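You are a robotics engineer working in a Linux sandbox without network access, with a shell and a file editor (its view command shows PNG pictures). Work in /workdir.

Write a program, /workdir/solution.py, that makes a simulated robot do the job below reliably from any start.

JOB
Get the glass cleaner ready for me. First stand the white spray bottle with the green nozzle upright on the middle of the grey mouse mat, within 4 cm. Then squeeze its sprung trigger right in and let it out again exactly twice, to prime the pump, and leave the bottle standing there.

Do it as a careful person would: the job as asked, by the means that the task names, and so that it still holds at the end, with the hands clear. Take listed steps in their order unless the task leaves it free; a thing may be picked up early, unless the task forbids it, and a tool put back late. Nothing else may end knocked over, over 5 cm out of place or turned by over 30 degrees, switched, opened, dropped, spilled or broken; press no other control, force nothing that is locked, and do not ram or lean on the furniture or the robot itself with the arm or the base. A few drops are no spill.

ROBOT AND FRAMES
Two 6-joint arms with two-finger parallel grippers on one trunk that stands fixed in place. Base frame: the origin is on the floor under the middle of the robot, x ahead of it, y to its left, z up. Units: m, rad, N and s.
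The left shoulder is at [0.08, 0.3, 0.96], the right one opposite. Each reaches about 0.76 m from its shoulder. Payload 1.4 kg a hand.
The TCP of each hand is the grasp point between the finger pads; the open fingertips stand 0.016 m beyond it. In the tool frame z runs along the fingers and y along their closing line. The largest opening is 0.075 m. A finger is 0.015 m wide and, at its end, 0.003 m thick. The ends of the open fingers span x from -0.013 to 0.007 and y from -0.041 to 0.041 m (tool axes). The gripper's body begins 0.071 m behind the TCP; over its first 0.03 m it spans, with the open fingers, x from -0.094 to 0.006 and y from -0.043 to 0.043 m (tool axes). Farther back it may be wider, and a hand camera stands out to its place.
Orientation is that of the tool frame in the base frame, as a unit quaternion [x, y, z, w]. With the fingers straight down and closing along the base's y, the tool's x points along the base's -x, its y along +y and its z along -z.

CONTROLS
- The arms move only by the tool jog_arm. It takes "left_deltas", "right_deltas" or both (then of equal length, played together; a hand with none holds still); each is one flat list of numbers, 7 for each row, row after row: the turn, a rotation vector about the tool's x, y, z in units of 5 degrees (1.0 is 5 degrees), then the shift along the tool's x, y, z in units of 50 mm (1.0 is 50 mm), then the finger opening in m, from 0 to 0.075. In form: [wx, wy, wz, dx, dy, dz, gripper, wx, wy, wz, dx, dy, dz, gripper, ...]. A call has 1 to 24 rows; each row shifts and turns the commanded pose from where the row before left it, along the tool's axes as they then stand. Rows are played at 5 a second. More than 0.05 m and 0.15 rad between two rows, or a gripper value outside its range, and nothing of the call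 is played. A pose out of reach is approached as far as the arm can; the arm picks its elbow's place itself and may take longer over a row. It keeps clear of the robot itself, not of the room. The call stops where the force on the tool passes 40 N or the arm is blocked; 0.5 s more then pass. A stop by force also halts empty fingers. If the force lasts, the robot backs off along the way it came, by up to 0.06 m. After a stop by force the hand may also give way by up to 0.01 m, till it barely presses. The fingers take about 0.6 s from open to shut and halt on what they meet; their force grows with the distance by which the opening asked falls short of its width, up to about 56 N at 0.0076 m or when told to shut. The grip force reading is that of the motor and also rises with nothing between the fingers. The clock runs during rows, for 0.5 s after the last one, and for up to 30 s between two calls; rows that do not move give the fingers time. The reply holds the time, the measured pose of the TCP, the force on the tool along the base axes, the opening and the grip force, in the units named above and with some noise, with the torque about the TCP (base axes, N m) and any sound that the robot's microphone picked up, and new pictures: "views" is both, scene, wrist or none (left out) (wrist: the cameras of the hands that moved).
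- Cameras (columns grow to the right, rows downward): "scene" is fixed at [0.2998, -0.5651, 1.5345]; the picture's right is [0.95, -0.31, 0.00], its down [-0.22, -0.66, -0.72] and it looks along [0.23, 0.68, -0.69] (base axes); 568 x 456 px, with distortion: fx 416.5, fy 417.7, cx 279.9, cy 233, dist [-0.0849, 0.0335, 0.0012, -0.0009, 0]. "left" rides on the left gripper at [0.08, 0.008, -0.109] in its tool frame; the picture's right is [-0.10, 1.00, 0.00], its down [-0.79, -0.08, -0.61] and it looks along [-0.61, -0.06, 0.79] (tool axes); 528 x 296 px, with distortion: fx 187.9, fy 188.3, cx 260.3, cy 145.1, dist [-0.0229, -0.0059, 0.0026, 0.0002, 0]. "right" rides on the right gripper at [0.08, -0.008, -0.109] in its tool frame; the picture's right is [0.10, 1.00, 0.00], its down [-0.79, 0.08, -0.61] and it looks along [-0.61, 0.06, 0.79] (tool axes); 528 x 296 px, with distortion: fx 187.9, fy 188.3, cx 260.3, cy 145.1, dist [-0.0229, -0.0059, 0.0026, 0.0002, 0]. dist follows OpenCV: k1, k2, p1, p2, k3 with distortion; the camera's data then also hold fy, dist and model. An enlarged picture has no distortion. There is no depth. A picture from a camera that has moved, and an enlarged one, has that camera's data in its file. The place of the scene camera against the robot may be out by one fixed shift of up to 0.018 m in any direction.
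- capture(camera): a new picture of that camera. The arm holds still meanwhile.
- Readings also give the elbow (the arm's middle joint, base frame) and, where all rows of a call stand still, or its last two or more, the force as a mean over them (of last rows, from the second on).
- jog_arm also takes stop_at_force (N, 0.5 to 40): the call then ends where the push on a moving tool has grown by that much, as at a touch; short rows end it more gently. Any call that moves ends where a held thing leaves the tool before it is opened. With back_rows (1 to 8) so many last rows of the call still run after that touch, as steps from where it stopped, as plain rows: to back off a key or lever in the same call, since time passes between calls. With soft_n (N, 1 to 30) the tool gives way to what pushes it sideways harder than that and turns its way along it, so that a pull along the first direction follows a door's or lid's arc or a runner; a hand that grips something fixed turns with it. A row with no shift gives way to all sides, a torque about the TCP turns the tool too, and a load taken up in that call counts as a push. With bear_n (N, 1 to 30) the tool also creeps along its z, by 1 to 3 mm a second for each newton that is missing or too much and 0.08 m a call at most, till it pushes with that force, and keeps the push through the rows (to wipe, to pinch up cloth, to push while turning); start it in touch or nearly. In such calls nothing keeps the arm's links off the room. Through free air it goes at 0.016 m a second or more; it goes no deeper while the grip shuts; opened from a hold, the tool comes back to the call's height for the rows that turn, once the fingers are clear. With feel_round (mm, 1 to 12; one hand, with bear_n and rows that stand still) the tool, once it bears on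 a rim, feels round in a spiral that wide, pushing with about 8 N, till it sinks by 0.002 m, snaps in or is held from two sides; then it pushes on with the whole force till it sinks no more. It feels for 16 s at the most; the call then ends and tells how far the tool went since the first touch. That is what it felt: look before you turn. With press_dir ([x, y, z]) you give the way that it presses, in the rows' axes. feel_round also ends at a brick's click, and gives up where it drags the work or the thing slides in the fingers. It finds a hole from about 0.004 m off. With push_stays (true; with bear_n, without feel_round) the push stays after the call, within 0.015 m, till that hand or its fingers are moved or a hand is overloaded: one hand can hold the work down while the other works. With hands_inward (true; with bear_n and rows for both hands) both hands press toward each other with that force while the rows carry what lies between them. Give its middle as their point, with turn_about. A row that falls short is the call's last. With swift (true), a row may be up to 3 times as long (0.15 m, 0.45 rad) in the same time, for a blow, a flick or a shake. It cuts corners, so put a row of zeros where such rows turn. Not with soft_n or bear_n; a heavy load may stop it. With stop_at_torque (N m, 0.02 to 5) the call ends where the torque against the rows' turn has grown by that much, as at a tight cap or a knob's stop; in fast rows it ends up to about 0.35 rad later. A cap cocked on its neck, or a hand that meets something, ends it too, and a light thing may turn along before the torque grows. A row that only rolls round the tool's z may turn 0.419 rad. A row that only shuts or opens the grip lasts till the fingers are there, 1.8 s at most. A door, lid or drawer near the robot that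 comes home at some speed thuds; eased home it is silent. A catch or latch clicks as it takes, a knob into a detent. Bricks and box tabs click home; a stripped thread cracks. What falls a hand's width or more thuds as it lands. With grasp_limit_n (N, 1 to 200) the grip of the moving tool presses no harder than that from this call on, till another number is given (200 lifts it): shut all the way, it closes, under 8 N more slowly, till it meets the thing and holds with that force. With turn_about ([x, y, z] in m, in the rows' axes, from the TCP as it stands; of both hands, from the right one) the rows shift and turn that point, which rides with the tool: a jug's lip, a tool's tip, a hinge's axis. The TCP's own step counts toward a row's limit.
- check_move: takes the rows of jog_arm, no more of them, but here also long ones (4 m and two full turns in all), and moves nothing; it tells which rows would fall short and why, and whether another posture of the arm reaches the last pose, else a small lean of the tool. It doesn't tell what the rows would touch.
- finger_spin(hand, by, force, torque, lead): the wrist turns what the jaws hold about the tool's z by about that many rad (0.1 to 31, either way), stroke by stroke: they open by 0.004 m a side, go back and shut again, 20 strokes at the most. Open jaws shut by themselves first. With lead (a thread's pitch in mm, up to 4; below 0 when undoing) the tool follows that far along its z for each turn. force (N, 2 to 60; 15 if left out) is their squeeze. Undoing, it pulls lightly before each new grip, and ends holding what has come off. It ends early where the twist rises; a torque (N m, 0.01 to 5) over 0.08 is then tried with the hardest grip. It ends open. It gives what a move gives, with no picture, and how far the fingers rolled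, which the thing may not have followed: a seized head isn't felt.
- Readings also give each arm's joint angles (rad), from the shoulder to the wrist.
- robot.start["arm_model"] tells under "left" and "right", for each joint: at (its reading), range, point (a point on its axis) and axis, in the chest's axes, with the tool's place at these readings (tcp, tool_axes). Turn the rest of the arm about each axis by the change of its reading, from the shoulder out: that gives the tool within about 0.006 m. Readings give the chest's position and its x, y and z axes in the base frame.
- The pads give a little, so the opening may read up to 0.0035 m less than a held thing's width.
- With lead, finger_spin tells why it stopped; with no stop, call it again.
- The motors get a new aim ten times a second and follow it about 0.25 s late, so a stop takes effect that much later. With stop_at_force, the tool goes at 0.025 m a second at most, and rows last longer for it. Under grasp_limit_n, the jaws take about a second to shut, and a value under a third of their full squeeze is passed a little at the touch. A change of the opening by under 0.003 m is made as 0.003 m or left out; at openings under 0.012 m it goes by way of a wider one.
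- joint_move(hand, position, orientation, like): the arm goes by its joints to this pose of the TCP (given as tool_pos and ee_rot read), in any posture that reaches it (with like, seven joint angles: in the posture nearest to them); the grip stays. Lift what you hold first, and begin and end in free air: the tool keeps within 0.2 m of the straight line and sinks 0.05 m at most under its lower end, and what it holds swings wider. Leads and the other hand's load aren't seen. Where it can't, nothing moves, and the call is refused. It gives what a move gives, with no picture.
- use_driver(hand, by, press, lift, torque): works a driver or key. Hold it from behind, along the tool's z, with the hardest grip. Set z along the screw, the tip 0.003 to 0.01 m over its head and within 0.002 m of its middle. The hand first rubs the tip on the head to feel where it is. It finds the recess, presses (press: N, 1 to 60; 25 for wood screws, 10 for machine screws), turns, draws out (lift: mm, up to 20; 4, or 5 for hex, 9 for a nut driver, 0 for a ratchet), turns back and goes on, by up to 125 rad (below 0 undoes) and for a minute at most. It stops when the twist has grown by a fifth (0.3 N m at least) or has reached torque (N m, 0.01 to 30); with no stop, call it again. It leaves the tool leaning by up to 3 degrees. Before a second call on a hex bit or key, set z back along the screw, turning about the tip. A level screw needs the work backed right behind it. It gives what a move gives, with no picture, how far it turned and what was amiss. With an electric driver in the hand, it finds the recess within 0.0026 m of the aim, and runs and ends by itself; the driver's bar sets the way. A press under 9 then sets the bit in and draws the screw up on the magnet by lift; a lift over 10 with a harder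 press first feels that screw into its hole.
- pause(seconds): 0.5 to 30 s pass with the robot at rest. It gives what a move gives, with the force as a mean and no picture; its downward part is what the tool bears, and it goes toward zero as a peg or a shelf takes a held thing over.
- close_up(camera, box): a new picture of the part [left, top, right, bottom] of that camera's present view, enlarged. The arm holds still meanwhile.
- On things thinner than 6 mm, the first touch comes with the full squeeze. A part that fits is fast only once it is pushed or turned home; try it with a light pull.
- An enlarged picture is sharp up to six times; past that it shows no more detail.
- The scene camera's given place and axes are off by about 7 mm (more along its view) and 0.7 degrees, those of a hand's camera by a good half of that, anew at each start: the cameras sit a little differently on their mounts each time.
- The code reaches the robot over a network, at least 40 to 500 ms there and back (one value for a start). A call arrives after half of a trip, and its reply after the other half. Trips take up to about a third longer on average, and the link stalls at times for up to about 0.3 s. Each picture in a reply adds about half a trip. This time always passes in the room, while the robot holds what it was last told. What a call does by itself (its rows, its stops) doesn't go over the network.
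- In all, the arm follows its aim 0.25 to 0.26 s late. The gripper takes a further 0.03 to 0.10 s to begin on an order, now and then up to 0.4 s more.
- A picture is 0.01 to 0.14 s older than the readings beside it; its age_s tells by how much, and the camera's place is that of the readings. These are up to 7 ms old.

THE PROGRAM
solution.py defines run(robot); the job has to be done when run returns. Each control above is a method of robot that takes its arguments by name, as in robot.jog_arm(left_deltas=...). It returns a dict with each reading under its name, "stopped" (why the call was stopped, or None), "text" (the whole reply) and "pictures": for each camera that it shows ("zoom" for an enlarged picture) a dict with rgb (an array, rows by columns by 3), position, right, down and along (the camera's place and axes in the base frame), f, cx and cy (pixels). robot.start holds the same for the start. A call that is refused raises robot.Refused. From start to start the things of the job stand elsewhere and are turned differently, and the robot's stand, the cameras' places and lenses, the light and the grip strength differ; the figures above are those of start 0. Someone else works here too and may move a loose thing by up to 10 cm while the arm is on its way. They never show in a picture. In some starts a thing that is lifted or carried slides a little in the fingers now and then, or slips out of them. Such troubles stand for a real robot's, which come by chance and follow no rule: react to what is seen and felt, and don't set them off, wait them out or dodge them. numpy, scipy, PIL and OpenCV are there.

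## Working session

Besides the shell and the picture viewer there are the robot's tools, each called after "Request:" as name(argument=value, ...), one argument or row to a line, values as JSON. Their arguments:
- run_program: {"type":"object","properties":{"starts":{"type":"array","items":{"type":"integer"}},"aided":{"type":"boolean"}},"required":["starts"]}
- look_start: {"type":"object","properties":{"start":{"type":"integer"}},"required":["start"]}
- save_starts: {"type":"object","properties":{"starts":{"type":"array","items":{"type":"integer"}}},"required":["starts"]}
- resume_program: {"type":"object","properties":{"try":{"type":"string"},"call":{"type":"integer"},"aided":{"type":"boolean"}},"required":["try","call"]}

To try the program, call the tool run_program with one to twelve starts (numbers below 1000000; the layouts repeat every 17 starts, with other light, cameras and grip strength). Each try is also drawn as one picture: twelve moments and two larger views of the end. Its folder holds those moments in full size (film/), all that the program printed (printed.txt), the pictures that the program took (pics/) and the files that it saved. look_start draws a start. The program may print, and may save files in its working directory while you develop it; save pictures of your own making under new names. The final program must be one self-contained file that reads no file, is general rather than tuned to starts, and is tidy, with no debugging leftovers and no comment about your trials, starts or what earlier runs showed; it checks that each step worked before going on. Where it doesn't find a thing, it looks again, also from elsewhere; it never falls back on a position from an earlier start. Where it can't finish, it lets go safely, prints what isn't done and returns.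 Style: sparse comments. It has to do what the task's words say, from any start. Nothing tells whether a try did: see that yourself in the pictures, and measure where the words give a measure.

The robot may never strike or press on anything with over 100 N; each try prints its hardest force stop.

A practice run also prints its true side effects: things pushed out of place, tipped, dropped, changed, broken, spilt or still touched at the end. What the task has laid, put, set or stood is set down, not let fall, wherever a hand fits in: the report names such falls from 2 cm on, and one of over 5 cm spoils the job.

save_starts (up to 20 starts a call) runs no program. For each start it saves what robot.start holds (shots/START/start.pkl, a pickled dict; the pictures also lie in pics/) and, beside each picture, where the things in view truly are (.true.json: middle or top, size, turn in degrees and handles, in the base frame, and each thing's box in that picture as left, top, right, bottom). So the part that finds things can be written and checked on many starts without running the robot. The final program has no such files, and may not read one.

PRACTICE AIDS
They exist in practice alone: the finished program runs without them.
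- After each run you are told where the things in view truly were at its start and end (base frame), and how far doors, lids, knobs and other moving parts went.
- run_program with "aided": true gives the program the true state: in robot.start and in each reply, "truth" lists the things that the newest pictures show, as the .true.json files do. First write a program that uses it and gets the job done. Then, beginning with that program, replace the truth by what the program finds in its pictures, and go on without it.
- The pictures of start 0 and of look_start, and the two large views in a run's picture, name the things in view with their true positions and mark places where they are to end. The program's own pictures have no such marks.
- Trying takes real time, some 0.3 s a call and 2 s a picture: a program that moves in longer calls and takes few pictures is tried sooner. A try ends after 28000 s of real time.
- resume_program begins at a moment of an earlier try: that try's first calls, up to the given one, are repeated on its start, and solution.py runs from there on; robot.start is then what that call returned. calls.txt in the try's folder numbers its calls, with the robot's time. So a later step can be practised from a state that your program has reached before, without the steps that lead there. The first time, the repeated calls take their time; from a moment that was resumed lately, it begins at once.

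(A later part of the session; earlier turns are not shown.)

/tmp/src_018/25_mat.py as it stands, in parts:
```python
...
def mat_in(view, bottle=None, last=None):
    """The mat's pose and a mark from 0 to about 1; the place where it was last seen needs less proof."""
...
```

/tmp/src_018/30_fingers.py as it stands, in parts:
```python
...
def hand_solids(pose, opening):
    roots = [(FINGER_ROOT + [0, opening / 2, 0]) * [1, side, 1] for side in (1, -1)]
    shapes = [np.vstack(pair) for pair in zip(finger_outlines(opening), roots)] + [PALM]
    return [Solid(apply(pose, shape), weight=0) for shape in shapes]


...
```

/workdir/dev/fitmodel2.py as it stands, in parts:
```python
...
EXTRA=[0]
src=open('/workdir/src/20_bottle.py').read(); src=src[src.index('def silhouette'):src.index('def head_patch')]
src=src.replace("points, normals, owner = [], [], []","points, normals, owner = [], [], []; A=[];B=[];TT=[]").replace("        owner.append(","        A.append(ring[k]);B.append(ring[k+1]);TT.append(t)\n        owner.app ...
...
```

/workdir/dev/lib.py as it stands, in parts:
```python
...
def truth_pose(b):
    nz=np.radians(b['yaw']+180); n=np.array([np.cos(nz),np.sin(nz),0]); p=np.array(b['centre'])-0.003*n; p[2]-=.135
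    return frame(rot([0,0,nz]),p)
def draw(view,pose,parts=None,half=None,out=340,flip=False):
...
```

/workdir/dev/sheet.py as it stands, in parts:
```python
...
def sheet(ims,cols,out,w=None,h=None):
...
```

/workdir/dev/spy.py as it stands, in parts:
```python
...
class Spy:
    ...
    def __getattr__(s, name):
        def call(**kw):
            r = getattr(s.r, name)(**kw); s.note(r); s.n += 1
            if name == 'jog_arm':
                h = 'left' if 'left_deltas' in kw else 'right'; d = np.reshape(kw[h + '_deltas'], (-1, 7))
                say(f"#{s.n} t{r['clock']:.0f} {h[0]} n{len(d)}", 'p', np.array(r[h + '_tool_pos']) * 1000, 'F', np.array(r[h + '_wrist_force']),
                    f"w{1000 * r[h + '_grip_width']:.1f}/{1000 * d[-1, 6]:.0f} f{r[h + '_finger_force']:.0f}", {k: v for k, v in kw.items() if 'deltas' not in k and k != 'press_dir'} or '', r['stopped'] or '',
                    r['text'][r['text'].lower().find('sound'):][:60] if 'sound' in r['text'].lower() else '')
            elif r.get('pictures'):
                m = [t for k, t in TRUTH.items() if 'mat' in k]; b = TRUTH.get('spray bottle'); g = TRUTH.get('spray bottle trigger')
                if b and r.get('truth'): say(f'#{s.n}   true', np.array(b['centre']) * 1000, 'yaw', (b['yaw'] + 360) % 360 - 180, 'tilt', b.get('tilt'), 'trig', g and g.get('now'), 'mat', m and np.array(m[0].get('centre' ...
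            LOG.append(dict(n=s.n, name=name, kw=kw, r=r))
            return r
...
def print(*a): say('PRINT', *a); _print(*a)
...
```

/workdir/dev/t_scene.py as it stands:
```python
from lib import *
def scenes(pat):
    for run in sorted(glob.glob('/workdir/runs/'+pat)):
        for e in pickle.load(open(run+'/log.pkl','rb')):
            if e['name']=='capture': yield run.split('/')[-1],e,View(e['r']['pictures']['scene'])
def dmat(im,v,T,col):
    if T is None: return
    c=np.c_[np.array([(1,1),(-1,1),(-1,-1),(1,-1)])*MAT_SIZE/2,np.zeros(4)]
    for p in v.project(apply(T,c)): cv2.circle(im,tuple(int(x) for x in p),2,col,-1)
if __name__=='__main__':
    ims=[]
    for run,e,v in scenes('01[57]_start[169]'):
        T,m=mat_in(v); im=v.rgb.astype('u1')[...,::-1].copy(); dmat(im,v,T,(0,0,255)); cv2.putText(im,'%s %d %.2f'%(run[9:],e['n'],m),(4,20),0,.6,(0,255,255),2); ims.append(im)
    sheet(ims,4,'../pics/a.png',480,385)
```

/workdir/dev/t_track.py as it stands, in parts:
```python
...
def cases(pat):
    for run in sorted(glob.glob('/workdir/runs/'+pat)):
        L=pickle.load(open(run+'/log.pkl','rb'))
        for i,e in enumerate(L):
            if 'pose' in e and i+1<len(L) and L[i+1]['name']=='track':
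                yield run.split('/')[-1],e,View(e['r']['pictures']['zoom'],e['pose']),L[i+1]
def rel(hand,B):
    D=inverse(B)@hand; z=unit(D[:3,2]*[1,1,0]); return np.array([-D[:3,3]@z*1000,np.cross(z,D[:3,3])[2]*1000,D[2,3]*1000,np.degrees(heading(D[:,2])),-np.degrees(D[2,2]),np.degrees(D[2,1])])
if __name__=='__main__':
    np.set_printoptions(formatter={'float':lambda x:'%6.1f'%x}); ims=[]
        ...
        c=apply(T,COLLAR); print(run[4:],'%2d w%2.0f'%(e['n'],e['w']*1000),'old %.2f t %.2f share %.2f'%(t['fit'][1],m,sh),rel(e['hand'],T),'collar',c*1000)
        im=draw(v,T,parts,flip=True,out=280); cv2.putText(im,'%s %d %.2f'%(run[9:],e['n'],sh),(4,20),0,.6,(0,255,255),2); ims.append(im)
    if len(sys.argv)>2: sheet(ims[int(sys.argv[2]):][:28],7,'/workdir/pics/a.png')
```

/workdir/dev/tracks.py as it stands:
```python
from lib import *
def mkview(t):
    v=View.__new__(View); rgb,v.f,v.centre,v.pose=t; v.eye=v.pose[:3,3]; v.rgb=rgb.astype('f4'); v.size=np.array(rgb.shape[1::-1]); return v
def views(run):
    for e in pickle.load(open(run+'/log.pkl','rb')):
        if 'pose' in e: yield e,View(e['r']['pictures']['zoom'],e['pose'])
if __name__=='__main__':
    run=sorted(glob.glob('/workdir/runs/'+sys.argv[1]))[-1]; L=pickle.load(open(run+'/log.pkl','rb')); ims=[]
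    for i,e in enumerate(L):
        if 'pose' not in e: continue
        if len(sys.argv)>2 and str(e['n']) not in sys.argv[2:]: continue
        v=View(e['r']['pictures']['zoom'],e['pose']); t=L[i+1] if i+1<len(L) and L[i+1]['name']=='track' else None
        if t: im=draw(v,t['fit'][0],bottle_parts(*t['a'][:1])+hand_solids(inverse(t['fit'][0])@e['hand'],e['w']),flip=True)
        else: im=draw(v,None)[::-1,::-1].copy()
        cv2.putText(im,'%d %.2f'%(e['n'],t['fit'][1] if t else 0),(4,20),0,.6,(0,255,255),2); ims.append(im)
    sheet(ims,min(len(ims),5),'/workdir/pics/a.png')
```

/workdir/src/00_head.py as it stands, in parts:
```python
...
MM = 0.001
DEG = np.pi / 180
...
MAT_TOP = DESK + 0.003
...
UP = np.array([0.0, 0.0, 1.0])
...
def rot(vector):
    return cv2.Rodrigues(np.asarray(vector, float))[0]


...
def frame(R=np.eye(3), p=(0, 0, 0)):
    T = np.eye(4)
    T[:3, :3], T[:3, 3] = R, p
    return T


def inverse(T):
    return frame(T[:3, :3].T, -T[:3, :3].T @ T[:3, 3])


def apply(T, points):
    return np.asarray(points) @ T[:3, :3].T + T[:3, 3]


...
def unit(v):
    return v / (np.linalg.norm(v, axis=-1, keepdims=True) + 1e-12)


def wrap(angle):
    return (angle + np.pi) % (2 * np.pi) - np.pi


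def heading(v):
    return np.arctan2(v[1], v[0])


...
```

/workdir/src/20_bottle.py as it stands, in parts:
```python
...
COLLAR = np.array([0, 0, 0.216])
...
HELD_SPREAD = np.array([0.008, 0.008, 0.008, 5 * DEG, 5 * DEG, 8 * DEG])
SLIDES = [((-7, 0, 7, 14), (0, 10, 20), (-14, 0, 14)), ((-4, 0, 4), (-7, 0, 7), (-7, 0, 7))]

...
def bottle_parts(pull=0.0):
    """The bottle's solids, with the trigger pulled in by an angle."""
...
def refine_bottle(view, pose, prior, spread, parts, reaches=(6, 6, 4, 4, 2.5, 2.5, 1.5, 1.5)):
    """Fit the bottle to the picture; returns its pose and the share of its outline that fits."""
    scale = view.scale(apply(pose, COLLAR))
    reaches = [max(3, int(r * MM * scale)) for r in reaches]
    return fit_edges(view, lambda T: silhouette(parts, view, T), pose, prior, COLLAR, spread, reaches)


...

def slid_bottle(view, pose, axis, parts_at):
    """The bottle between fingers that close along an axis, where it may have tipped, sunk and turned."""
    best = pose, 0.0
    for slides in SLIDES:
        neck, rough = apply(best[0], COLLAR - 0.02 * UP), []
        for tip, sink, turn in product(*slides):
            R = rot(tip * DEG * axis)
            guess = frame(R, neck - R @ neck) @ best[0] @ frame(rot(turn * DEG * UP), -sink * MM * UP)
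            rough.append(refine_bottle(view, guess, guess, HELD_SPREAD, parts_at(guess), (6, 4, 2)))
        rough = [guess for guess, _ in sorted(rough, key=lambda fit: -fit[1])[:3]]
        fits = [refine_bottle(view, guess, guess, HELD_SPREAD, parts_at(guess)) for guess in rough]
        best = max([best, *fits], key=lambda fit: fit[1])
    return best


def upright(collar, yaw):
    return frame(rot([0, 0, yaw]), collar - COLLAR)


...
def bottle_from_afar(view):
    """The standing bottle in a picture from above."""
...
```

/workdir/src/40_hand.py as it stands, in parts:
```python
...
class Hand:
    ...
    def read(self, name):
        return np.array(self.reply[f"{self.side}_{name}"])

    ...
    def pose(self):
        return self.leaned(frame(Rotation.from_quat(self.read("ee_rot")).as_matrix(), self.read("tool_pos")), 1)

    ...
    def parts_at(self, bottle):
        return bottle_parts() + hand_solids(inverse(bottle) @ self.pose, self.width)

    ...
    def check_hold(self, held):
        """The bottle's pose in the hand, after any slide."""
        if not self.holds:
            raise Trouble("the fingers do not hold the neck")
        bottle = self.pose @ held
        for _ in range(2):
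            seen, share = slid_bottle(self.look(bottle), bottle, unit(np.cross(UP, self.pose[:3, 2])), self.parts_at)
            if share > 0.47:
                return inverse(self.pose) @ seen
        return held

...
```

```bash
cd /workdir && cat > dev/brief.py <<'E'
import sys,re,glob
for pat in sys.argv[1:]:
  for f in sorted(glob.glob(f'/workdir/runs/{pat}/spy.txt')):
    L=open(f).read().split('\n'); print('==',f.split('/')[3]); last=''
    for i,l in enumerate(L):
        if 'true' in l: last=re.sub(r'\s+',' ',l[l.index('true'):l.index('trig')])
        elif l.startswith('plan') or l.startswith('PRINT') or 'Error' in l: print(l[:120])
        elif re.search(r'/0 f',l) : print(re.sub(r'\s+',' ',l)[:150])
        elif l.startswith('  slid'): print('   ',re.sub(r'\s+',' ',l),'|',re.sub(r'\s+',' ',L[i+1].split('off')[0][7:]),'|',last)
        elif l.startswith('  afar'): print('   ',re.sub(r'\s+',' ',l),re.sub(r'\s+',' ',L[i+1]),re.sub(r'\s+',' ',L[i+2]) if 'way' in L[i+2] else '','|',last)
E
python3 dev/brief.py 023_start0 023_start34
```

```text
== 023_start0
     afar 0.88 [737.3 75.5 798. ] -63  mat 0.99 [509.5 307. 803.3] 72  | true [736. 59. 935.] yaw -63.0 tilt 0 
plan left grip 70 turn 20 from [737.3  75.5 798. ] -63
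     afar 0.79 [752.2 97.5 780.9] -63  mat 0.76 [508.7 306.2 803.1] 72  way [-242.6 209.5 0. ] | true [736. 59. 935.] yaw -63.0 tilt 0 
plan left grip 70 turn 20 from [729.7  59.3 825.5] -62
#15 t46 l n2 p [ 724.6 61. 1005.1] F [-2.5 0.9 1.2] w30.6/0 f56 
     slid 0.72 hand [ 2.7 0.1 182.2] yaw 68.5 pitch -3.4 roll -0.2 | foot [727.7 60.7 822.9] tilt [-0.1 0.2]  | true [736. 59. 935.] yaw -63.0 tilt 0 
#17 t54 l n5 p [ 725.3 61.7 1006.9] F [-15. 6.8 -0.8] w30.6/0 f56 
#18 t60 l n24 p [ 486.1 275.8 1032.7] F [ 2.2 -0.5 1.7] w35.0/0 f56 
     slid 0.33 hand [ -2. -1.1 201.3] yaw 62.4 pitch 2.5 roll -4.9 | rue [496. 284. 942.] yaw -68.0 tilt 9 trig -0.0 mat [511. 288.] | true [496. 284. 942.] yaw -68.0 tilt 9 
     slid 0.33 hand [ -2.2 -1. 201.6] yaw 62.6 pitch 0.7 roll -4.4 | foot [506.4 271.6 851.7] tilt [-5.6 1.7]  | true [496. 284. 942.] yaw -68.0 tilt 9 
#21 t73 l n4 p [ 503.9 272.8 1033.5] F [-2. 0.1 -0.5] w35.0/0 f56 
     slid 0.34 hand [ -7.5 -2.2 205.2] yaw 61.1 pitch 4.4 roll -4.5 | rue [507. 282. 942.] yaw -68.0 tilt 13 trig -0.0 mat [511. 288.] | true [507. 282. 942.] yaw -68.0 tilt 13 
     slid 0.35 hand [ -7.4 -2.2 204.9] yaw 61.2 pitch 4.3 roll -4.6 | foot [510. 272.3 851.4] tilt [-1.2 0.5]  | true [507. 282. 942.] yaw -68.0 tilt 13 
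     afar 0.55 [569.2 319.1 797.9] -118  mat 0.84 [509.3 305.9 803.2] 72  way [-25.1 -3.3 -0. ] | true [507. 282. 942.] yaw -68.0 tilt 13 
#25 t91 l n5 p [ 504.2 275. 1034.2] F [-4.2 1.4 -4. ] w34.7/0 f56 
#26 t97 l n24 p [ 484.1 269.9 1034.5] F [-0.2 0.1 2.5] w34.3/0 f56 
     slid 0.39 hand [ -7. -0.5 204. ] yaw 59.7 pitch 6.0 roll -1.4 | rue [489. 277. 942.] yaw -67.0 tilt 11 trig -0.0 mat [511. 288.] | true [489. 276. 942.] yaw -67.0 tilt 11 
     slid 0.39 hand [ -5.8 -0.7 203.8] yaw 60.8 pitch 5.3 roll -1.4 | foot [487.2 269.1 852.3] tilt [-0.2 0.6]  | true [489. 277. 942.] yaw -67.0 tilt 11 
#29 t111 l n4 p [ 484. 271.1 1033.1] F [ 0. 1.5 -1.4] w34.3/0 f56 
     slid 0.38 hand [ -5.6 -0.4 204.1] yaw 60.3 pitch 2.4 roll -1.5 | rue [489. 277. 942.] yaw -67.0 tilt 11 trig -0.0 mat [511. 288.] | true [489. 277. 942.] yaw -67.0 tilt 11 
     slid 0.39 hand [ -5.2 -0.3 203.9] yaw 60.5 pitch 1.9 roll -1.5 | foot [488. 270.3 850.9] tilt [-0.5 0.7]  | true [489. 277. 942.] yaw -67.0 tilt 11 
     afar 0.59 [544.4 316.6 789.7] -113  mat 0.91 [509.3 305.9 803.2] 72  way [-3.1 -1.3 -0. ] | true [489. 277. 942.] yaw -67.0 tilt 11 
     afar 0.89 [430.7 321.7 794.3] -27  mat 1.01 [510.1 306.4 803.2] 71  | true [432. 284. 938.] yaw -29.0 tilt 0 
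plan right grip 90 turn -20 from [430.7 321.7 794.3] -27
     afar 0.59 [428.6 306.8 802.1] -29  mat 1.01 [510.1 306.5 803.2] 71  way [ 79.4 -15.2 0. ] | true [432. 284. 938.] yaw -29.0 tilt 0 
plan right grip 90 turn -20 from [419.8 290.1 819.6] -29
#48 t173 r n2 p [ 418.8 288.1 1007. ] F [-3.2 -4.4 0.7] w31.5/0 f56 
     slid 0.67 hand [ 3.8 -0.2 185.5] yaw 89.7 pitch -3.2 roll -0.1 | foot [420.8 292.5 821.5] tilt [-0.1 -0.3]  | true [432. 284. 938.] yaw -29.0 tilt 0 
#50 t182 r n6 p [ 419.7 288. 1008.6] F [-4. -5.6 -2.6] w31.5/0 f56 
#51 t187 r n24 p [ 496.4 279.2 1009.1] F [-0.1 1.1 0.2] w29.7/0 f56 
     slid 0.76 hand [ 7.2 -0.6 185.6] yaw 89.9 pitch -7.6 roll -0.5 | foot [487.7 274.1 823.7] tilt [4.2 3.2]  | true [505. 274. 940.] yaw -47.0 tilt 7 
#53 t196 r n6 p [ 485. 271.9 1007.6] F [ 3.9 5.3 -3. ] w29.7/0 f56 
     slid 0.77 hand [ 7.5 -0.6 185. ] yaw 89.7 pitch -10.8 roll -0.3 | foot [482.9 274.5 822.4] tilt [2.3 0.9]  | true [499. 268. 939.] yaw -47.0 tilt 3 
     afar 0.81 [499.6 304.1 798.1] -45  mat 0.93 [509.7 305.9 803.1] 72  way [10.1 1.8 0. ] | true [499. 268. 939.] yaw -47.0 tilt 3 
     afar 0.91 [493.7 290.9 799.8] -46  mat 0.97 [509. 305.7 803.2] 72  | true [494. 263. 938.] yaw -47.0 tilt 0 
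     afar 0.58 [503.5 330.9 776.4] -43  mat 0.96 [509.4 305.7 803.2] 72  way [15.7 14.9 0. ] | true [495. 263. 938.] yaw -47.0 tilt 0 
     afar 0.91 [492.7 285.6 801.9] -48  mat 0.97 [509. 305.6 803.2] 72  | true [494. 261. 938.] yaw -49.0 tilt 0 
PRINT Done: the bottle stands on the middle of the mat and its pump is primed.
== 023_start34
     afar 0.82 [735.4 43.4 804.9] -63  mat 0.94 [508.3 277.1 803. ] 72  | true [736. 59. 935.] yaw -63.0 tilt 0 
plan left grip 65 turn 20 from [735.4  43.4 804.9] -63
     afar 0.80 [734.5 46.7 801.4] -63  mat 0.50 [508.3 277.1 803. ] 71  way [-226.2 230.4 0. ] | true [736. 59. 935.] yaw -63.0 tilt 0 
plan left grip 65 turn 20 from [729.3  59.7 825.9] -62
#15 t37 l n2 p [ 723.9 60.6 1005.9] F [-4.5 2.1 1. ] w30.2/0 f56 
     slid 0.68 hand [ 3.1 -0.2 182.7] yaw 64.6 pitch -3.2 roll -0.4 | foot [724.4 62.2 823.2] tilt [ 0.8 -0.4]  | true [737. 59. 935.] yaw -63.0 tilt 1 
#17 t44 l n5 p [ 725.6 61. 1008.8] F [ 0.3 -1.7 -2. ] w30.2/0 f57 
#18 t50 l n24 p [ 498.8 296.2 1030.4] F [-3.1 0.6 5.4] w32.9/0 f56 
     slid 0.38 hand [ 2.4 -1.6 192.1] yaw 82.6 pitch 24.7 roll -2.4 | rue [512. 299. 940.] yaw -61.0 tilt 8 trig -0.0 mat [511. 288.] | true [512. 299. 940.] yaw -61.0 tilt 8 
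     slid 0.37 hand [ 0.4 -1.6 193.3] yaw 66.0 pitch 22.0 roll -2.6 | foot [514.5 297.1 848.3] tilt [-4. 0.2]  | true [512. 299. 940.] yaw -61.0 tilt 8 
#21 t62 l n4 p [ 511.1 298.5 1031. ] F [-3.6 0. -2.5] w32.9/0 f56 
     slid 0.43 hand [ -1. -1.2 199.4] yaw 60.2 pitch 8.8 roll -2.6 | rue [520. 299. 941.] yaw -61.0 tilt 11 trig -0.0 mat [511. 288.] | true [520. 299. 941.] yaw -61.0 tilt 11 
     slid 0.42 hand [ -0.2 -1.3 199. ] yaw 51.5 pitch 8.7 roll -2.2 | foot [516.5 300.2 848.3] tilt [-0.8 -0.1]  | true [520. 299. 941.] yaw -61.0 tilt 11 
     afar 0.60 [530.5 281.8 790.9] 99  mat 0.96 [508.6 277.1 802.9] 71  way [-17.9 -7.7 -0. ] | true [520. 299. 941.] yaw -61.0 tilt 11 
#25 t78 l n5 p [ 512.5 300.6 1032.3] F [-3.6 -0.3 -4.2] w32.8/0 f56 
#26 t83 l n24 p [ 497.8 292.4 1031.9] F [-0.9 0.7 1.8] w32.6/0 f56 
     slid 0.72 hand [ 11.5 0.1 206. ] yaw 82.9 pitch -13.2 roll -1.6 | foot [470.1 287.6 827.5] tilt [10.6 2.6]  | true [506. 293. 941.] yaw -59.0 tilt 11 
#28 t91 l n6 p [ 471.1 287.3 1029.6] F [-1.1 1.2 0.5] w32.4/0 f56 
     slid 0.69 hand [ 11.4 0.1 205.9] yaw 83.1 pitch -13.8 roll -1.2 | foot [465.9 287.9 823.4] tilt [4.3 1.1]  | true [490. 289. 940.] yaw -59.0 tilt 4 
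#30 t99 l n2 p [ 469.7 287.6 1029.9] F [ 1.8 1. -0.1] w32.4/0 f56 
     slid 0.68 hand [ 11.4 0.2 206. ] yaw 82.9 pitch -13.6 roll -1.2 | foot [465.6 288. 823.6] tilt [4. 1.2]  | true [489. 289. 939.] yaw -59.0 tilt 4 
#32 t106 l n2 p [ 469.4 287.5 1029.8] F [ 1.5 0.2 -0.7] w32.4/0 f56 
     slid 0.69 hand [ 11.4 0.1 206.1] yaw 82.9 pitch -13.6 roll -1.1 | foot [465.5 287.8 823.5] tilt [4. 1.2]  | true [489. 289. 939.] yaw -59.0 tilt 4 
#34 t113 l n2 p [ 469.3 287.3 1029.9] F [ 2. 1. -2.3] w32.4/0 f56 
     slid 0.69 hand [ 11.3 0.1 206.1] yaw 82.8 pitch -13.6 roll -1.1 | foot [465.5 287.5 823.5] tilt [3.9 1.2]  | true [489. 289. 939.] yaw -59.0 tilt 4 
#36 t120 l n2 p [ 469.2 287.2 1029.9] F [ 1.5 1.1 -3.3] w32.4/0 f56 
     afar 0.77 [489.7 289.1 799.7] -61  mat 1.02 [508.7 277. 802.9] 72  way [ 19. -12. 0.] | true [489. 289. 939.] yaw -59.0 tilt 4 
#38 t124 l n4 p [ 483.4 292.7 1032. ] F [ 1.1 -1.2 -7.2] w32.4/0 f56 
#39 t129 l n24 p [ 488.8 278.3 1031.1] F [-0.4 1.4 1.3] w32.4/0 f56 
     slid 0.69 hand [ 11.4 0.1 205.9] yaw 82.9 pitch -13.9 roll -0.9 | foot [478.6 277.6 825.1] tilt [5.7 1.5]  | true [505. 280. 940.] yaw -57.0 tilt 6 
#41 t137 l n4 p [ 482. 277.5 1029.4] F [ 0.6 0.6 -3.2] w32.4/0 f56 
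     slid 0.69 hand [ 11.3 0.1 206.1] yaw 82.7 pitch -13.7 roll -0.8 | foot [476.8 277.8 823.1] tilt [4.2 1.3]  | true [501. 280. 940.] yaw -57.0 tilt 4 
#43 t144 l n2 p [ 481.4 277.3 1029.2] F [ 1. 2.2 -0.4] w32.4/0 f56 
     slid 0.69 hand [ 11.4 0.1 205.9] yaw 82.6 pitch -13.7 roll -0.8 | foot [476.9 277.6 823. ] tilt [4.1 1.3]  | true [501. 280. 939.] yaw -57.0 tilt 4 
#45 t151 l n2 p [ 480.8 277.2 1029.2] F [ 3.5 0.6 -1.2] w32.4/0 f56 
     slid 0.68 hand [ 11.3 0.1 206. ] yaw 82.6 pitch -13.6 roll -0.8 | foot [476.7 277.5 823. ] tilt [4. 1.3]  | true [501. 279. 939.] yaw -57.0 tilt 4 
#47 t159 l n2 p [ 480.6 277. 1029.1] F [2.1 1.1 0. ] w32.4/0 f56 
     slid 0.69 hand [ 11.4 0.1 205.9] yaw 82.6 pitch -13.6 roll -0.8 | foot [476.7 277.4 822.9] tilt [4. 1.2]  | true [501. 279. 939.] yaw -57.0 tilt 4 
#49 t166 l n2 p [ 480.4 276.8 1029.2] F [ 3.9 0. -2.5] w32.4/0 f56 
     afar 0.76 [501.3 278.2 799.8] -59  mat 1.00 [508.7 277. 802.9] 71  way [ 7.4 -1.2 0. ] | true [500. 279. 939.] yaw -57.0 tilt 4 
     afar 0.92 [487.3 267.7 802. ] -62  mat 1.03 [508.7 276.9 802.9] 72  | true [491. 277. 938.] yaw -62.0 tilt 0 
     afar 0.85 [489.4 264.4 804.1] -63  mat 1.03 [508.7 277. 802.9] 72  way [19.3 12.6 -0. ] | true [491. 277. 938.] yaw -62.0 tilt 0 
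     afar 0.90 [486.8 264.5 802. ] -65  mat 1.03 [508.7 276.9 802.9] 72  | true [490. 274. 938.] yaw -65.0 tilt 0 
PRINT Done: the bottle stands on the middle of the mat and its pump is primed.
```

```bash
cd /workdir/dev && python3 tracks.py '023_start0' 16 19 22 27 52 && cp ../pics/a.png ../pics/a1.png && python3 tracks.py '023_start34' 16 19 22 27 29 && cp ../pics/a.png ../pics/a2.png && python3 -c "
import cv2,numpy as np
a,b=cv2.imread('../pics/a1.png'),cv2.imread('../pics/a2.png')
w=max(a.shape[1],b.shape[1]); p=lambda x:np.pad(x,((0,0),(0,w-x.shape[1]),(0,0)))
cv2.imwrite('../pics/a.png',np.vstack([p(a),p(b)]))"; cd ..; python3 dev/brief.py 023_start14 023_start48 023_start13 023_start2
```

```text
== 023_start14
     afar 0.89 [748.3 -33.7 804.1] 49  mat 0.98 [515.4 233.9 803.2] 79  | true [752. -33. 935.] yaw 49.0 tilt 0 
plan right grip -35 turn 10 from [748.3 -33.7 804.1] 49
     afar 0.88 [748.8 -33.3 804.2] 49  mat 1.16 [515.4 233.9 803.2] 79  way [-233.4 267.2 -0. ] | true [752. -33. 935.] yaw 49.0 tilt 0 
plan right grip -35 turn 10 from [747.9 -37.3 816.4] 49
#15 t43 r n2 p [743.9 -36.9 999.1] F [-4.2 -1.3 1.7] w30.2/0 f60 
     slid 0.69 hand [ 3.6 -0.2 183.5] yaw -31.6 pitch -4.4 roll 1.7 | foot [745.4 -39.4 815.6] tilt [0.6 1.1]  | true [752. -32. 935.] yaw 46.0 tilt 1 
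#17 t50 r n6 p [ 744.2 -36.6 1001. ] F [-7.3 -2.7 -0.5] w30.2/0 f60 
#18 t56 r n24 p [ 514.6 226.1 1008.4] F [-1.2 -3.7 1.1] w30.0/0 f58 
     slid 0.67 hand [ 3.8 -0.1 185.7] yaw -27.9 pitch -7.9 roll 0.4 | foot [506.1 225.9 822.8] tilt [3.7 0.6]  | true [520. 228. 940.] yaw 51.0 tilt 4 
#20 t64 r n4 p [ 505.5 225.1 1006.3] F [2.3 2.7 0.8] w30.0/0 f58 
     slid 0.67 hand [ 5.2 -0.1 183.7] yaw -28.4 pitch -8.5 roll 0.4 | foot [506.1 226.3 822.5] tilt [1.3 0.3]  | true [514. 227. 939.] yaw 50.0 tilt 1 
     afar 0.88 [509.5 226.2 804.7] 50  mat 1.01 [517.4 233.7 803.4] 79  way [ 7.8 7.5 -0. ] | true [514. 227. 939.] yaw 50.0 tilt 1 
     afar 0.91 [507.3 224. 804.5] 51  mat 1.01 [515.8 233.9 803.3] 79  | true [512. 225. 938.] yaw 52.0 tilt 0 
     afar 0.87 [506.1 223.3 803. ] 51  mat 1.01 [515.7 233.3 803.3] 79  way [ 9.5 10. 0. ] | true [512. 225. 938.] yaw 52.0 tilt 0 
     afar 0.91 [504.7 224.5 802.9] 53  mat 1.01 [515.8 233.9 803.3] 79  | true [510. 227. 938.] yaw 53.0 tilt 0 
PRINT Done: the bottle stands on the middle of the mat and its pump is primed.
== 023_start48
     afar 0.86 [757.8 -31.8 797.5] 51  mat 0.95 [531.4 229.6 802.6] 79  | true [752. -33. 935.] yaw 49.0 tilt 0 
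plan right grip -45 turn 60 from [757.8 -31.8 797.5] 51
     afar 0.86 [758.2 -31.2 797.5] 51  mat 1.12 [530.2 223.5 803. ] 79  way [-228. 254.7 0. ] | true [752. -33. 935.] yaw 49.0 tilt 0 
plan right grip -45 turn 60 from [749.4 -37.6 816.2] 50
#15 t41 r n2 p [746.4 -35.5 999. ] F [-2.8 -0.2 0.4] w30.4/0 f60 
     slid 0.71 hand [ 3.9 -0. 182.7] yaw -38.1 pitch -5.2 roll 1.2 | foot [745.2 -37.4 816.3] tilt [1.6 0.7]  | true [753. -31. 936.] yaw 44.0 tilt 2 
#17 t48 r n6 p [ 746.4 -35.8 1001.3] F [-6.3 -3.1 -1.2] w30.4/0 f60 
#18 t53 r n24 p [ 517.9 212.6 1013. ] F [-2.6 -3.7 1.7] w30.2/0 f59 
     slid 0.72 hand [ 7.2 -0.3 187.4] yaw -38.4 pitch -11.3 roll 0.4 | foot [511.4 202.9 825.8] tilt [2.8 5. ]  | true [524. 215. 941.] yaw 103.0 tilt 6 
#20 t60 r n5 p [ 510.7 196.2 1009.2] F [0.3 0.9 1.4] w30.1/0 f58 
     slid 0.65 hand [ 7.2 -0.4 186.9] yaw -38.2 pitch -12.4 roll 0.4 | foot [511.8 199.7 822.2] tilt [0.5 1. ]  | true [518. 205. 939.] yaw 103.0 tilt 1 
     afar 0.83 [532.3 199.1 801.2] 103  mat 0.97 [530.2 223.6 803. ] 79  way [-2.1 24.5 0. ] | true [518. 205. 939.] yaw 103.0 tilt 1 
#23 t70 r n5 p [ 510.6 195.2 1010.8] F [-4.7 -3.8 -2. ] w30.1/0 f58 
#24 t76 r n24 p [ 508.6 218.7 1011.2] F [-0.5 -1.7 -0.4] w30.0/0 f58 
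     slid 0.66 hand [ 7.4 -0.4 186.4] yaw -38.2 pitch -12.6 roll 0.5 | foot [511.1 223.3 824.7] tilt [0. 0.7]  | true [518. 227. 939.] yaw 104.0 tilt 1 
#26 t83 r n5 p [ 509.4 216.2 1009.4] F [ 4. 4.6 -1.3] w30.0/0 f58 
     slid 0.65 hand [ 7.5 -0.4 186.2] yaw -38.4 pitch -12.6 roll 0.6 | foot [511.8 222. 823.1] tilt [0.1 0.4]  | true [517. 226. 939.] yaw 104.0 tilt 1 
     afar 0.84 [532. 220.7 802.8] 103  mat 0.95 [530.2 223.6 803. ] 79  way [-1.8 2.9 0. ] | true [517. 226. 939.] yaw 104.0 tilt 1 
     afar 0.85 [531.3 220.3 802.6] 103  mat 0.95 [530.2 223.6 803. ] 79  | true [516. 225. 938.] yaw 104.0 tilt 0 
     afar 0.84 [531.3 220.3 802.8] 103  mat 0.97 [530.2 223.6 803. ] 79  way [-1.1 3.3 0. ] | true [516. 225. 938.] yaw 104.0 tilt 0 
     afar 0.85 [526.6 223.4 802.7] 107  mat 0.97 [530.2 223.8 803. ] 79  | true [511. 228. 938.] yaw 109.0 tilt 0 
PRINT Done: the bottle stands on the middle of the mat and its pump is primed.
== 023_start13
     afar 0.84 [666. -82.1 800.3] 10  mat 0.95 [473.1 214.1 802.7] 45  | true [685. -82. 935.] yaw 10.0 tilt 0 
plan right grip 45 turn -40 from [666.  -82.1 800.3] 10
     afar 0.70 [666.6 -81.9 797.3] 11  mat 0.86 [472.7 213.2 802.8] 44  way [-193.8 295.1 0. ] | true [685. -82. 935.] yaw 10.0 tilt 0 
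plan right grip 45 turn -40 from [678.7 -79.7 806.5] 11
#14 t41 r n2 p [676.7 -83.8 990.7] F [-6.7 -1.8 0.5] w30.0/0 f60 
     slid 0.72 hand [ 7.5 -0.4 182.4] yaw 39.0 pitch -4.5 roll -2.0 | foot [676.8 -78.4 808.2] tilt [1.2 0.3]  | true [686. -81. 936.] yaw 15.0 tilt 2 
#16 t48 r n5 p [677.3 -84. 992.7] F [-5.7 -2. -2.5] w30.0/0 f60 
#17 t54 r n24 p [472.9 212.7 998.8] F [-2.2 -4.6 1.4] w30.0/0 f60 
     slid 0.76 hand [ 7.5 -0.1 181.9] yaw 38.9 pitch -5.5 roll -1.8 | foot [473.1 213. 816.7] tilt [2.2 0.5]  | true [481. 208. 940.] yaw -26.0 tilt 4 
#19 t62 r n4 p [468.5 208.2 998.2] F [ 4. 4.5 -0.1] w30.0/0 f60 
     slid 0.71 hand [ 7.6 -0.1 181.9] yaw 38.9 pitch -5.5 roll -1.8 | foot [472.4 213.1 816.3] tilt [ 1.1 -0.9]  | true [478. 204. 939.] yaw -26.0 tilt 2 
     afar 0.87 [453.3 213.6 797.8] -26  mat 0.99 [473. 214.3 802.6] 44  way [19.7 0.7 0. ] | true [478. 204. 939.] yaw -26.0 tilt 2 
#22 t74 r n4 p [470. 205.5 999. ] F [ 0.9 0.3 -4.7] w30.0/0 f59 
#23 t79 r n24 p [481.8 210.6 999.3] F [ 2.2 3.5 -2.1] w30.0/0 f60 
     slid 0.74 hand [ 7.6 -0.1 181.8] yaw 38.8 pitch -5.6 roll -1.8 | foot [482.9 211.3 817.4] tilt [2. 0.4]  | true [487. 207. 940.] yaw -26.0 tilt 4 
#25 t86 r n5 p [477.3 207.5 997.8] F [ 3.8 5.6 -1.1] w30.0/0 f60 
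     slid 0.73 hand [ 7.7 -0.2 181.7] yaw 39.1 pitch -6.3 roll -1.8 | foot [480.4 212.9 816.1] tilt [ 1.4 -1.1]  | true [486. 204. 939.] yaw -27.0 tilt 2 
     afar 0.89 [461.7 212.8 797.8] -26  mat 0.99 [473. 214.4 802.6] 44  way [11.4 1.5 0. ] | true [486. 204. 939.] yaw -27.0 tilt 2 
     afar 0.92 [462.2 202.4 799.5] -26  mat 1.00 [473. 214.3 802.6] 44  | true [484. 198. 938.] yaw -26.0 tilt 0 
     afar 0.71 [461.9 204.3 797.8] -26  mat 0.96 [473. 214.3 802.6] 44  way [11.1 10. 0. ] | true [484. 198. 938.] yaw -26.0 tilt 0 
     afar 0.91 [462.8 197.4 801.6] -29  mat 1.00 [473. 214.3 802.6] 44  | true [483. 197. 938.] yaw -28.0 tilt 0 
PRINT Done: the bottle stands on the middle of the mat and its pump is primed.
== 023_start2
     afar 0.79 [ 690. -144. 801.1] 1  mat 0.94 [515. 86. 802.7] 83  | true [ 710. -129. 935.] yaw 0.0 tilt 0 
plan right grip 50 turn -40 from [ 690.  -144.   801.1] 1
     afar 0.60 [ 704.7 -136.8 787.2] 0  mat 1.10 [515.5 90.2 802.6] 83  way [-174.5 234.2 0. ] | true [ 710. -129. 935.] yaw 0.0 tilt 0 
plan right grip 50 turn -40 from [ 724.9 -125.9  792.1] 0
#14 t38 r n2 p [ 724.5 -127.6 973.4] F [-7.9 -1.4 1.6] w30.4/0 f59 
     slid 0.74 hand [ 3.3 -0.2 181. ] yaw 43.7 pitch -6.6 roll 0.0 | foot [ 721.3 -131.3 792.4] tilt [1.7 2. ]  | true [ 711. -128. 936.] yaw 5.0 tilt 2 
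#16 t46 r n5 p [ 724.5 -127.7 974.9] F [ 3.7 -0.3 -3.2] w30.4/0 f60 
#17 t51 r n24 p [544.4 98. 979.2] F [-1.9 -1.3 0.3] w30.4/0 f60 
     slid 0.68 hand [ 3.8 -0.1 180.2] yaw 43.8 pitch -8.1 roll -0.1 | foot [543.1 96.1 798.9] tilt [1.6 0.8]  | true [532. 96. 939.] yaw -36.0 tilt 1 
#19 t58 r n4 p [540.8 95.3 978.9] F [ 4.3 4.2 -0.2] w30.4/0 f60 
     slid 0.65 hand [ 4. -0.1 180. ] yaw 44.2 pitch -8.3 roll -0.1 | foot [542.8 95.5 798.8] tilt [0.6 0.2]  | true [529. 94. 939.] yaw -36.0 tilt 1 
     afar 0.83 [518.3 75.2 802.6] -37  mat 0.89 [516.1 90.1 803. ] 84  way [-2.2 14.9 0. ] | true [529. 94. 939.] yaw -36.0 tilt 1 
     afar 0.88 [526.3 88.1 792.2] -37  mat 0.97 [516. 90.7 802.9] 83  | true [530. 95. 938.] yaw -36.0 tilt 0 
     afar 0.58 [689.7 602.9 795. ] 89  mat 0.74 [513.6 85.5 802.9] 82  way [-10.3 2.6 0. ] | true [530. 95. 938.] yaw -36.0 tilt 0 
     afar 0.88 [524.5 86.3 792.1] -39  mat 0.97 [516. 90.8 802.9] 83  | true [529. 94. 938.] yaw -39.0 tilt 0 
PRINT Done: the bottle stands on the middle of the mat and its pump is primed.
```

View /workdir/pics/a.png

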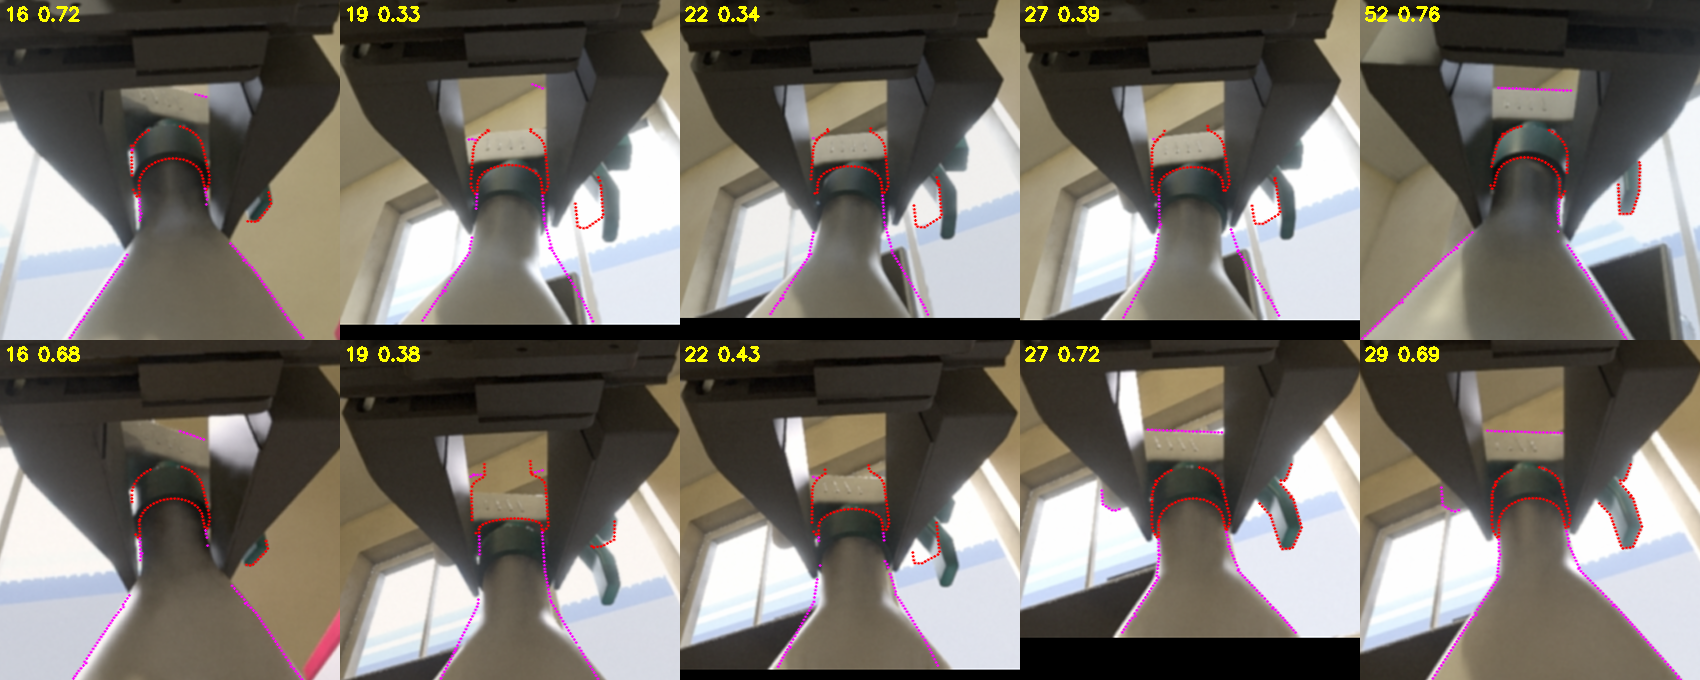

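```bash
cd /workdir && python3 - <<'E'
def sub(path, old, new):
    s = open(path).read(); assert s.count(old) == 1, (path, old); open(path, 'w').write(s.replace(old, new))
p = 'src/20_bottle.py'
s = open(p).read()
a, b = s.index('def slid_bottle('), s.index('def upright(')
s = s[:a] + '''def slid_bottle(view, pose, ahead, parts_at):
    """The bottle between fingers that point ahead, where it may have tipped, sunk, crept out and turned."""
    def fit(guess, *reaches):
        return refine_bottle(view, guess, guess, HELD_SPREAD, parts_at(guess), *reaches)

    best = pose, 0.0
    for slides in SLIDES:
        neck, rough = apply(best[0], COLLAR - 0.02 * UP), []
        for tip, sink, creep, turn in product(*slides):
            R = rot(tip * DEG * np.cross(UP, ahead))
            guess = frame(R, neck - R @ neck + creep * MM * ahead) @ best[0]
            rough.append(fit(guess @ frame(rot(turn * DEG * UP), -sink * MM * UP), (7, 5, 3, 2)))
        rough.sort(key=lambda f: -f[1])
        best = max([best] + [fit(guess) for guess, _ in rough[:5]], key=lambda f: f[1])
    return best


''' + s[b:]
s = s.replace("SLIDES = [((-7, 0, 7, 14), (0, 10, 20), (-14, 0, 14)), ((-4, 0, 4), (-7, 0, 7), (-7, 0, 7))]",
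  "SLIDES = [((-6, 2, 10), (0, 11, 22), (0, 9), (-24, -12, 0, 12, 24)), ((-4, 4), (-6, 6), (-4, 4), (-6, 6))]")
open(p, 'w').write(s)
sub('src/40_hand.py', "unit(np.cross(UP, self.pose[:3, 2])), self.parts_at", "unit(self.pose[:3, 2] * [1, 1, 0]), self.parts_at")
E
cd dev && cat > t_held.py <<'E'
from t_track import *
from multiprocessing import Pool
cv2.setNumThreads(1)
def truth_of(e):
    return [t for t in e['r']['truth'] if t['name'] == 'spray bottle'][0]
def one(c):
    run, e, v, held = c; t0 = time.time(); H = e['hand']
    T, sh = slid_bottle(v, H @ held, unit(H[:3, 2] * [1, 1, 0]), lambda B: bottle_parts() + hand_solids(inverse(B) @ H, e['w'])); tr = truth_of(e)
    im = draw(v, T, bottle_parts() + hand_solids(inverse(T) @ H, e['w']), flip=True, out=280); cv2.putText(im,'%s %d %.2f'%(run[9:],e['n'],sh),(4,20),0,.6,(0,255,255),2)
    return ' '.join(map(str, (run[:3] + run[9:].rjust(3), '%3d' % e['n'], '%.2f' % sh, rel(H, T), 'tilt %4.1f true %2d' % (np.degrees(np.arccos(T[2, 2])), tr['tilt']), 'dyaw %.0f' % np.degrees(wrap(heading(T[:, 0]) - np.radians(tr['yaw'] + 180))), 't %.0f' % (time.time() - t0)))), im
if __name__ == '__main__':
    np.set_printoptions(formatter={'float':lambda x:'%6.1f'%x}); C = []
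    for pat in sys.argv[1:]:
        held = None; k = 0
        for run, e, v, t in cases(pat):
            if e['w'] > .037: held = None; k = 0; continue
            if held is None: held = inverse(e['hand']) @ t['fit'][0]; continue
            k += 1
            if k in (1, 3, 6): C.append((run, e, v, held))
    with Pool(2) as p: R = p.map(one, C)
    print('\n'.join(r[0] for r in R)); sheet([r[1] for r in R][:28], 7, '/workdir/pics/a.png')
E
OMP_NUM_THREADS=1 python3 t_held.py 018_start0 019_start34 019_start48 '023_start*'
```

```text
018  0  19 0.64 [   9.1    0.3  188.6   34.2  -13.3    0.5] tilt  7.7 true  8 dyaw 1 t 8
018  0  25 0.65 [  10.3   -0.0  186.5   35.6  -13.8   -0.6] tilt  9.0 true  9 dyaw -0 t 7
018  0  65 0.61 [   4.9   -0.6  206.5  110.3  -12.0   -3.0] tilt  7.1 true  9 dyaw -0 t 9
018  0  71 0.62 [   5.0   -0.4  206.8  110.5  -11.8   -1.6] tilt  9.8 true 12 dyaw 0 t 8
018  0  94 0.61 [  -0.2   -1.7  204.7  104.0  -13.3   -6.7] tilt 10.3 true 11 dyaw -1 t 9
018  0 100 0.62 [  -0.9   -1.0  204.6  103.7  -13.6   -4.0] tilt 11.5 true 13 dyaw -1 t 8
019 34  19 0.65 [  -3.1   -0.5  205.0  100.9  -17.6   -2.1] tilt 11.4 true 12 dyaw -1 t 11
019 34  25 0.66 [  -2.8   -0.3  204.8  100.4  -16.7   -1.4] tilt 13.4 true 14 dyaw -1 t 9
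019 48  31 0.72 [  13.0   -0.2  191.8  -46.1  -14.0    0.0] tilt  9.2 true 10 dyaw 1 t 7
019 48  57 0.74 [   3.5   -0.4  184.4  -70.1   -4.6    0.1] tilt  1.6 true  3 dyaw 0 t 7
023  0  19 0.63 [   9.3   -0.7  209.5   97.7  -13.5  -10.9] tilt  9.1 true  9 dyaw 0 t 9
023  0  22 0.68 [   9.4   -0.7  209.6   97.6  -13.3  -10.7] tilt 13.4 true 13 dyaw 0 t 9
023  0  28 0.67 [  10.1   -0.3  209.9   96.8  -11.8   -8.0] tilt 11.2 true 11 dyaw 1 t 9
023  0  52 0.76 [   7.2   -0.6  185.6   89.9   -7.6   -0.5] tilt  5.3 true  7 dyaw -2 t 8
023 13  18 0.76 [   7.5   -0.1  181.9   38.9   -5.5   -1.8] tilt  2.3 true  4 dyaw 2 t 8
023 13  24 0.74 [   7.6   -0.1  181.7   38.8   -5.6   -1.8] tilt  2.0 true  4 dyaw 1 t 8
023 14  19 0.66 [   4.7   -0.2  184.4  -28.3   -7.7    0.4] tilt  3.6 true  4 dyaw 1 t 7
023  2  18 0.69 [   3.8   -0.0  180.2   43.8   -8.1   -0.1] tilt  1.8 true  1 dyaw 1 t 10
023 34  19 0.70 [  11.4   -0.2  205.6   84.6  -14.5   -4.0] tilt  8.1 true  8 dyaw 0 t 12
023 34  22 0.72 [  11.1   -0.3  205.3   84.8  -15.2   -4.1] tilt 11.9 true 11 dyaw 0 t 10
023 34  29 0.69 [  11.4    0.2  205.9   83.1  -13.8   -1.2] tilt  4.5 true  4 dyaw 0 t 12
023 48  19 0.72 [   7.2   -0.3  187.4  -38.4  -11.3    0.4] tilt  5.7 true  6 dyaw 1 t 9
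023 48  25 0.66 [   7.6   -0.5  186.0  -38.2  -12.6    0.6] tilt  0.7 true  1 dyaw 0 t 10
```

```bash
cd /workdir/dev && cat > t_rel.py <<'E'
from t_scene import *
from multiprocessing import Pool
cv2.setNumThreads(1)
def one(c):
    run,e,v=c; TT={t['name']:t for t in e['r']['truth']}; t=TT.get('spray bottle'); m=TT.get('mouse mat')
    if t is None or m is None or t['tilt']>0: return
    B=truth_pose(t); mc=np.array(m['centre'])
    if np.linalg.norm((B[:3,3]-mc)[:2])>.05: return
    T,mk=bottle_from_afar(v)
    if mk<.68: return
    M,mm=mat_in(v,T)
    if mm<.78: return
    c=apply(T,COLLAR); c2=v.eye+(c-v.eye)*(MAT_TOP+COLLAR[2]-v.eye[2])/(c-v.eye)[2]; true=(B[:3,3]-mc)[:2]
    return run,e['n'],mk,T[2,3],((T-M)[:2,3]-true)*1000,((c2-M[:3,3])[:2]-true)*1000,((c-M[:3,3])[:2]-true)*1000
with Pool(2) as p: R=[r for r in p.map(one,[c for pat in ('018_start*','019_start*','023_start*') for c in scenes(pat) if c[1]['n']>20]) if r]
np.set_printoptions(formatter={'float':lambda x:'%5.0f'%x})
for r in R[::2]: print(r[0],r[1],'%.2f %.3f'%r[2:4],*r[4:])
for k in (4,5,6): print(np.percentile([np.linalg.norm(r[k]) for r in R],[50,90,100]))
E
OMP_NUM_THREADS=1 python3 t_rel.py
```

```text
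018_start0 32 0.91 0.802 [    2     3] [    3     1] [    3     3]
018_start0 49 0.92 0.802 [    2     3] [    2     1] [    3     3]
018_start11 27 0.89 0.801 [    1     1] [   -3    -1] [   -2     1]
018_start14 114 0.89 0.803 [   -1    -2] [   -3    -2] [   -3    -2]
018_start14 116 0.89 0.803 [   -1    -2] [   -3    -2] [   -3    -2]
018_start3 29 0.93 0.793 [   -5    -3] [    1     6] [   -5    -4]
018_start4 32 0.90 0.788 [    7    12] [   -1    -2] [    6    11]
019_start17 33 0.89 0.784 [    7    15] [    1    -7] [    7    13]
019_start31 30 0.79 0.812 [    3     7] [   -1     3] [    1     8]
019_start48 41 0.88 0.797 [    2     4] [    5     5] [    1     1]
019_start48 65 0.84 0.803 [    3     6] [    6     4] [    6     3]
023_start0 60 0.91 0.800 [    4     8] [    4     1] [    5     7]
023_start13 33 0.92 0.799 [   -1     5] [    2    -2] [    0     4]
023_start13 55 0.91 0.802 [    0     1] [    2    -3] [    2    -0]
023_start14 40 0.87 0.803 [   -1    -1] [   -3    -2] [   -3    -2]
023_start2 26 0.88 0.792 [    4     7] [   -6    -6] [    1     6]
023_start34 54 0.92 0.802 [    0    -1] [    2    -2] [    0    -0]
023_start34 79 0.90 0.802 [    0    -1] [    2    -2] [    1    -1]
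023_start48 44 0.84 0.803 [    3     7] [    5     4] [    5     4]
[    5    10    30]
[    4     7     9]
[    4     9    29]
```

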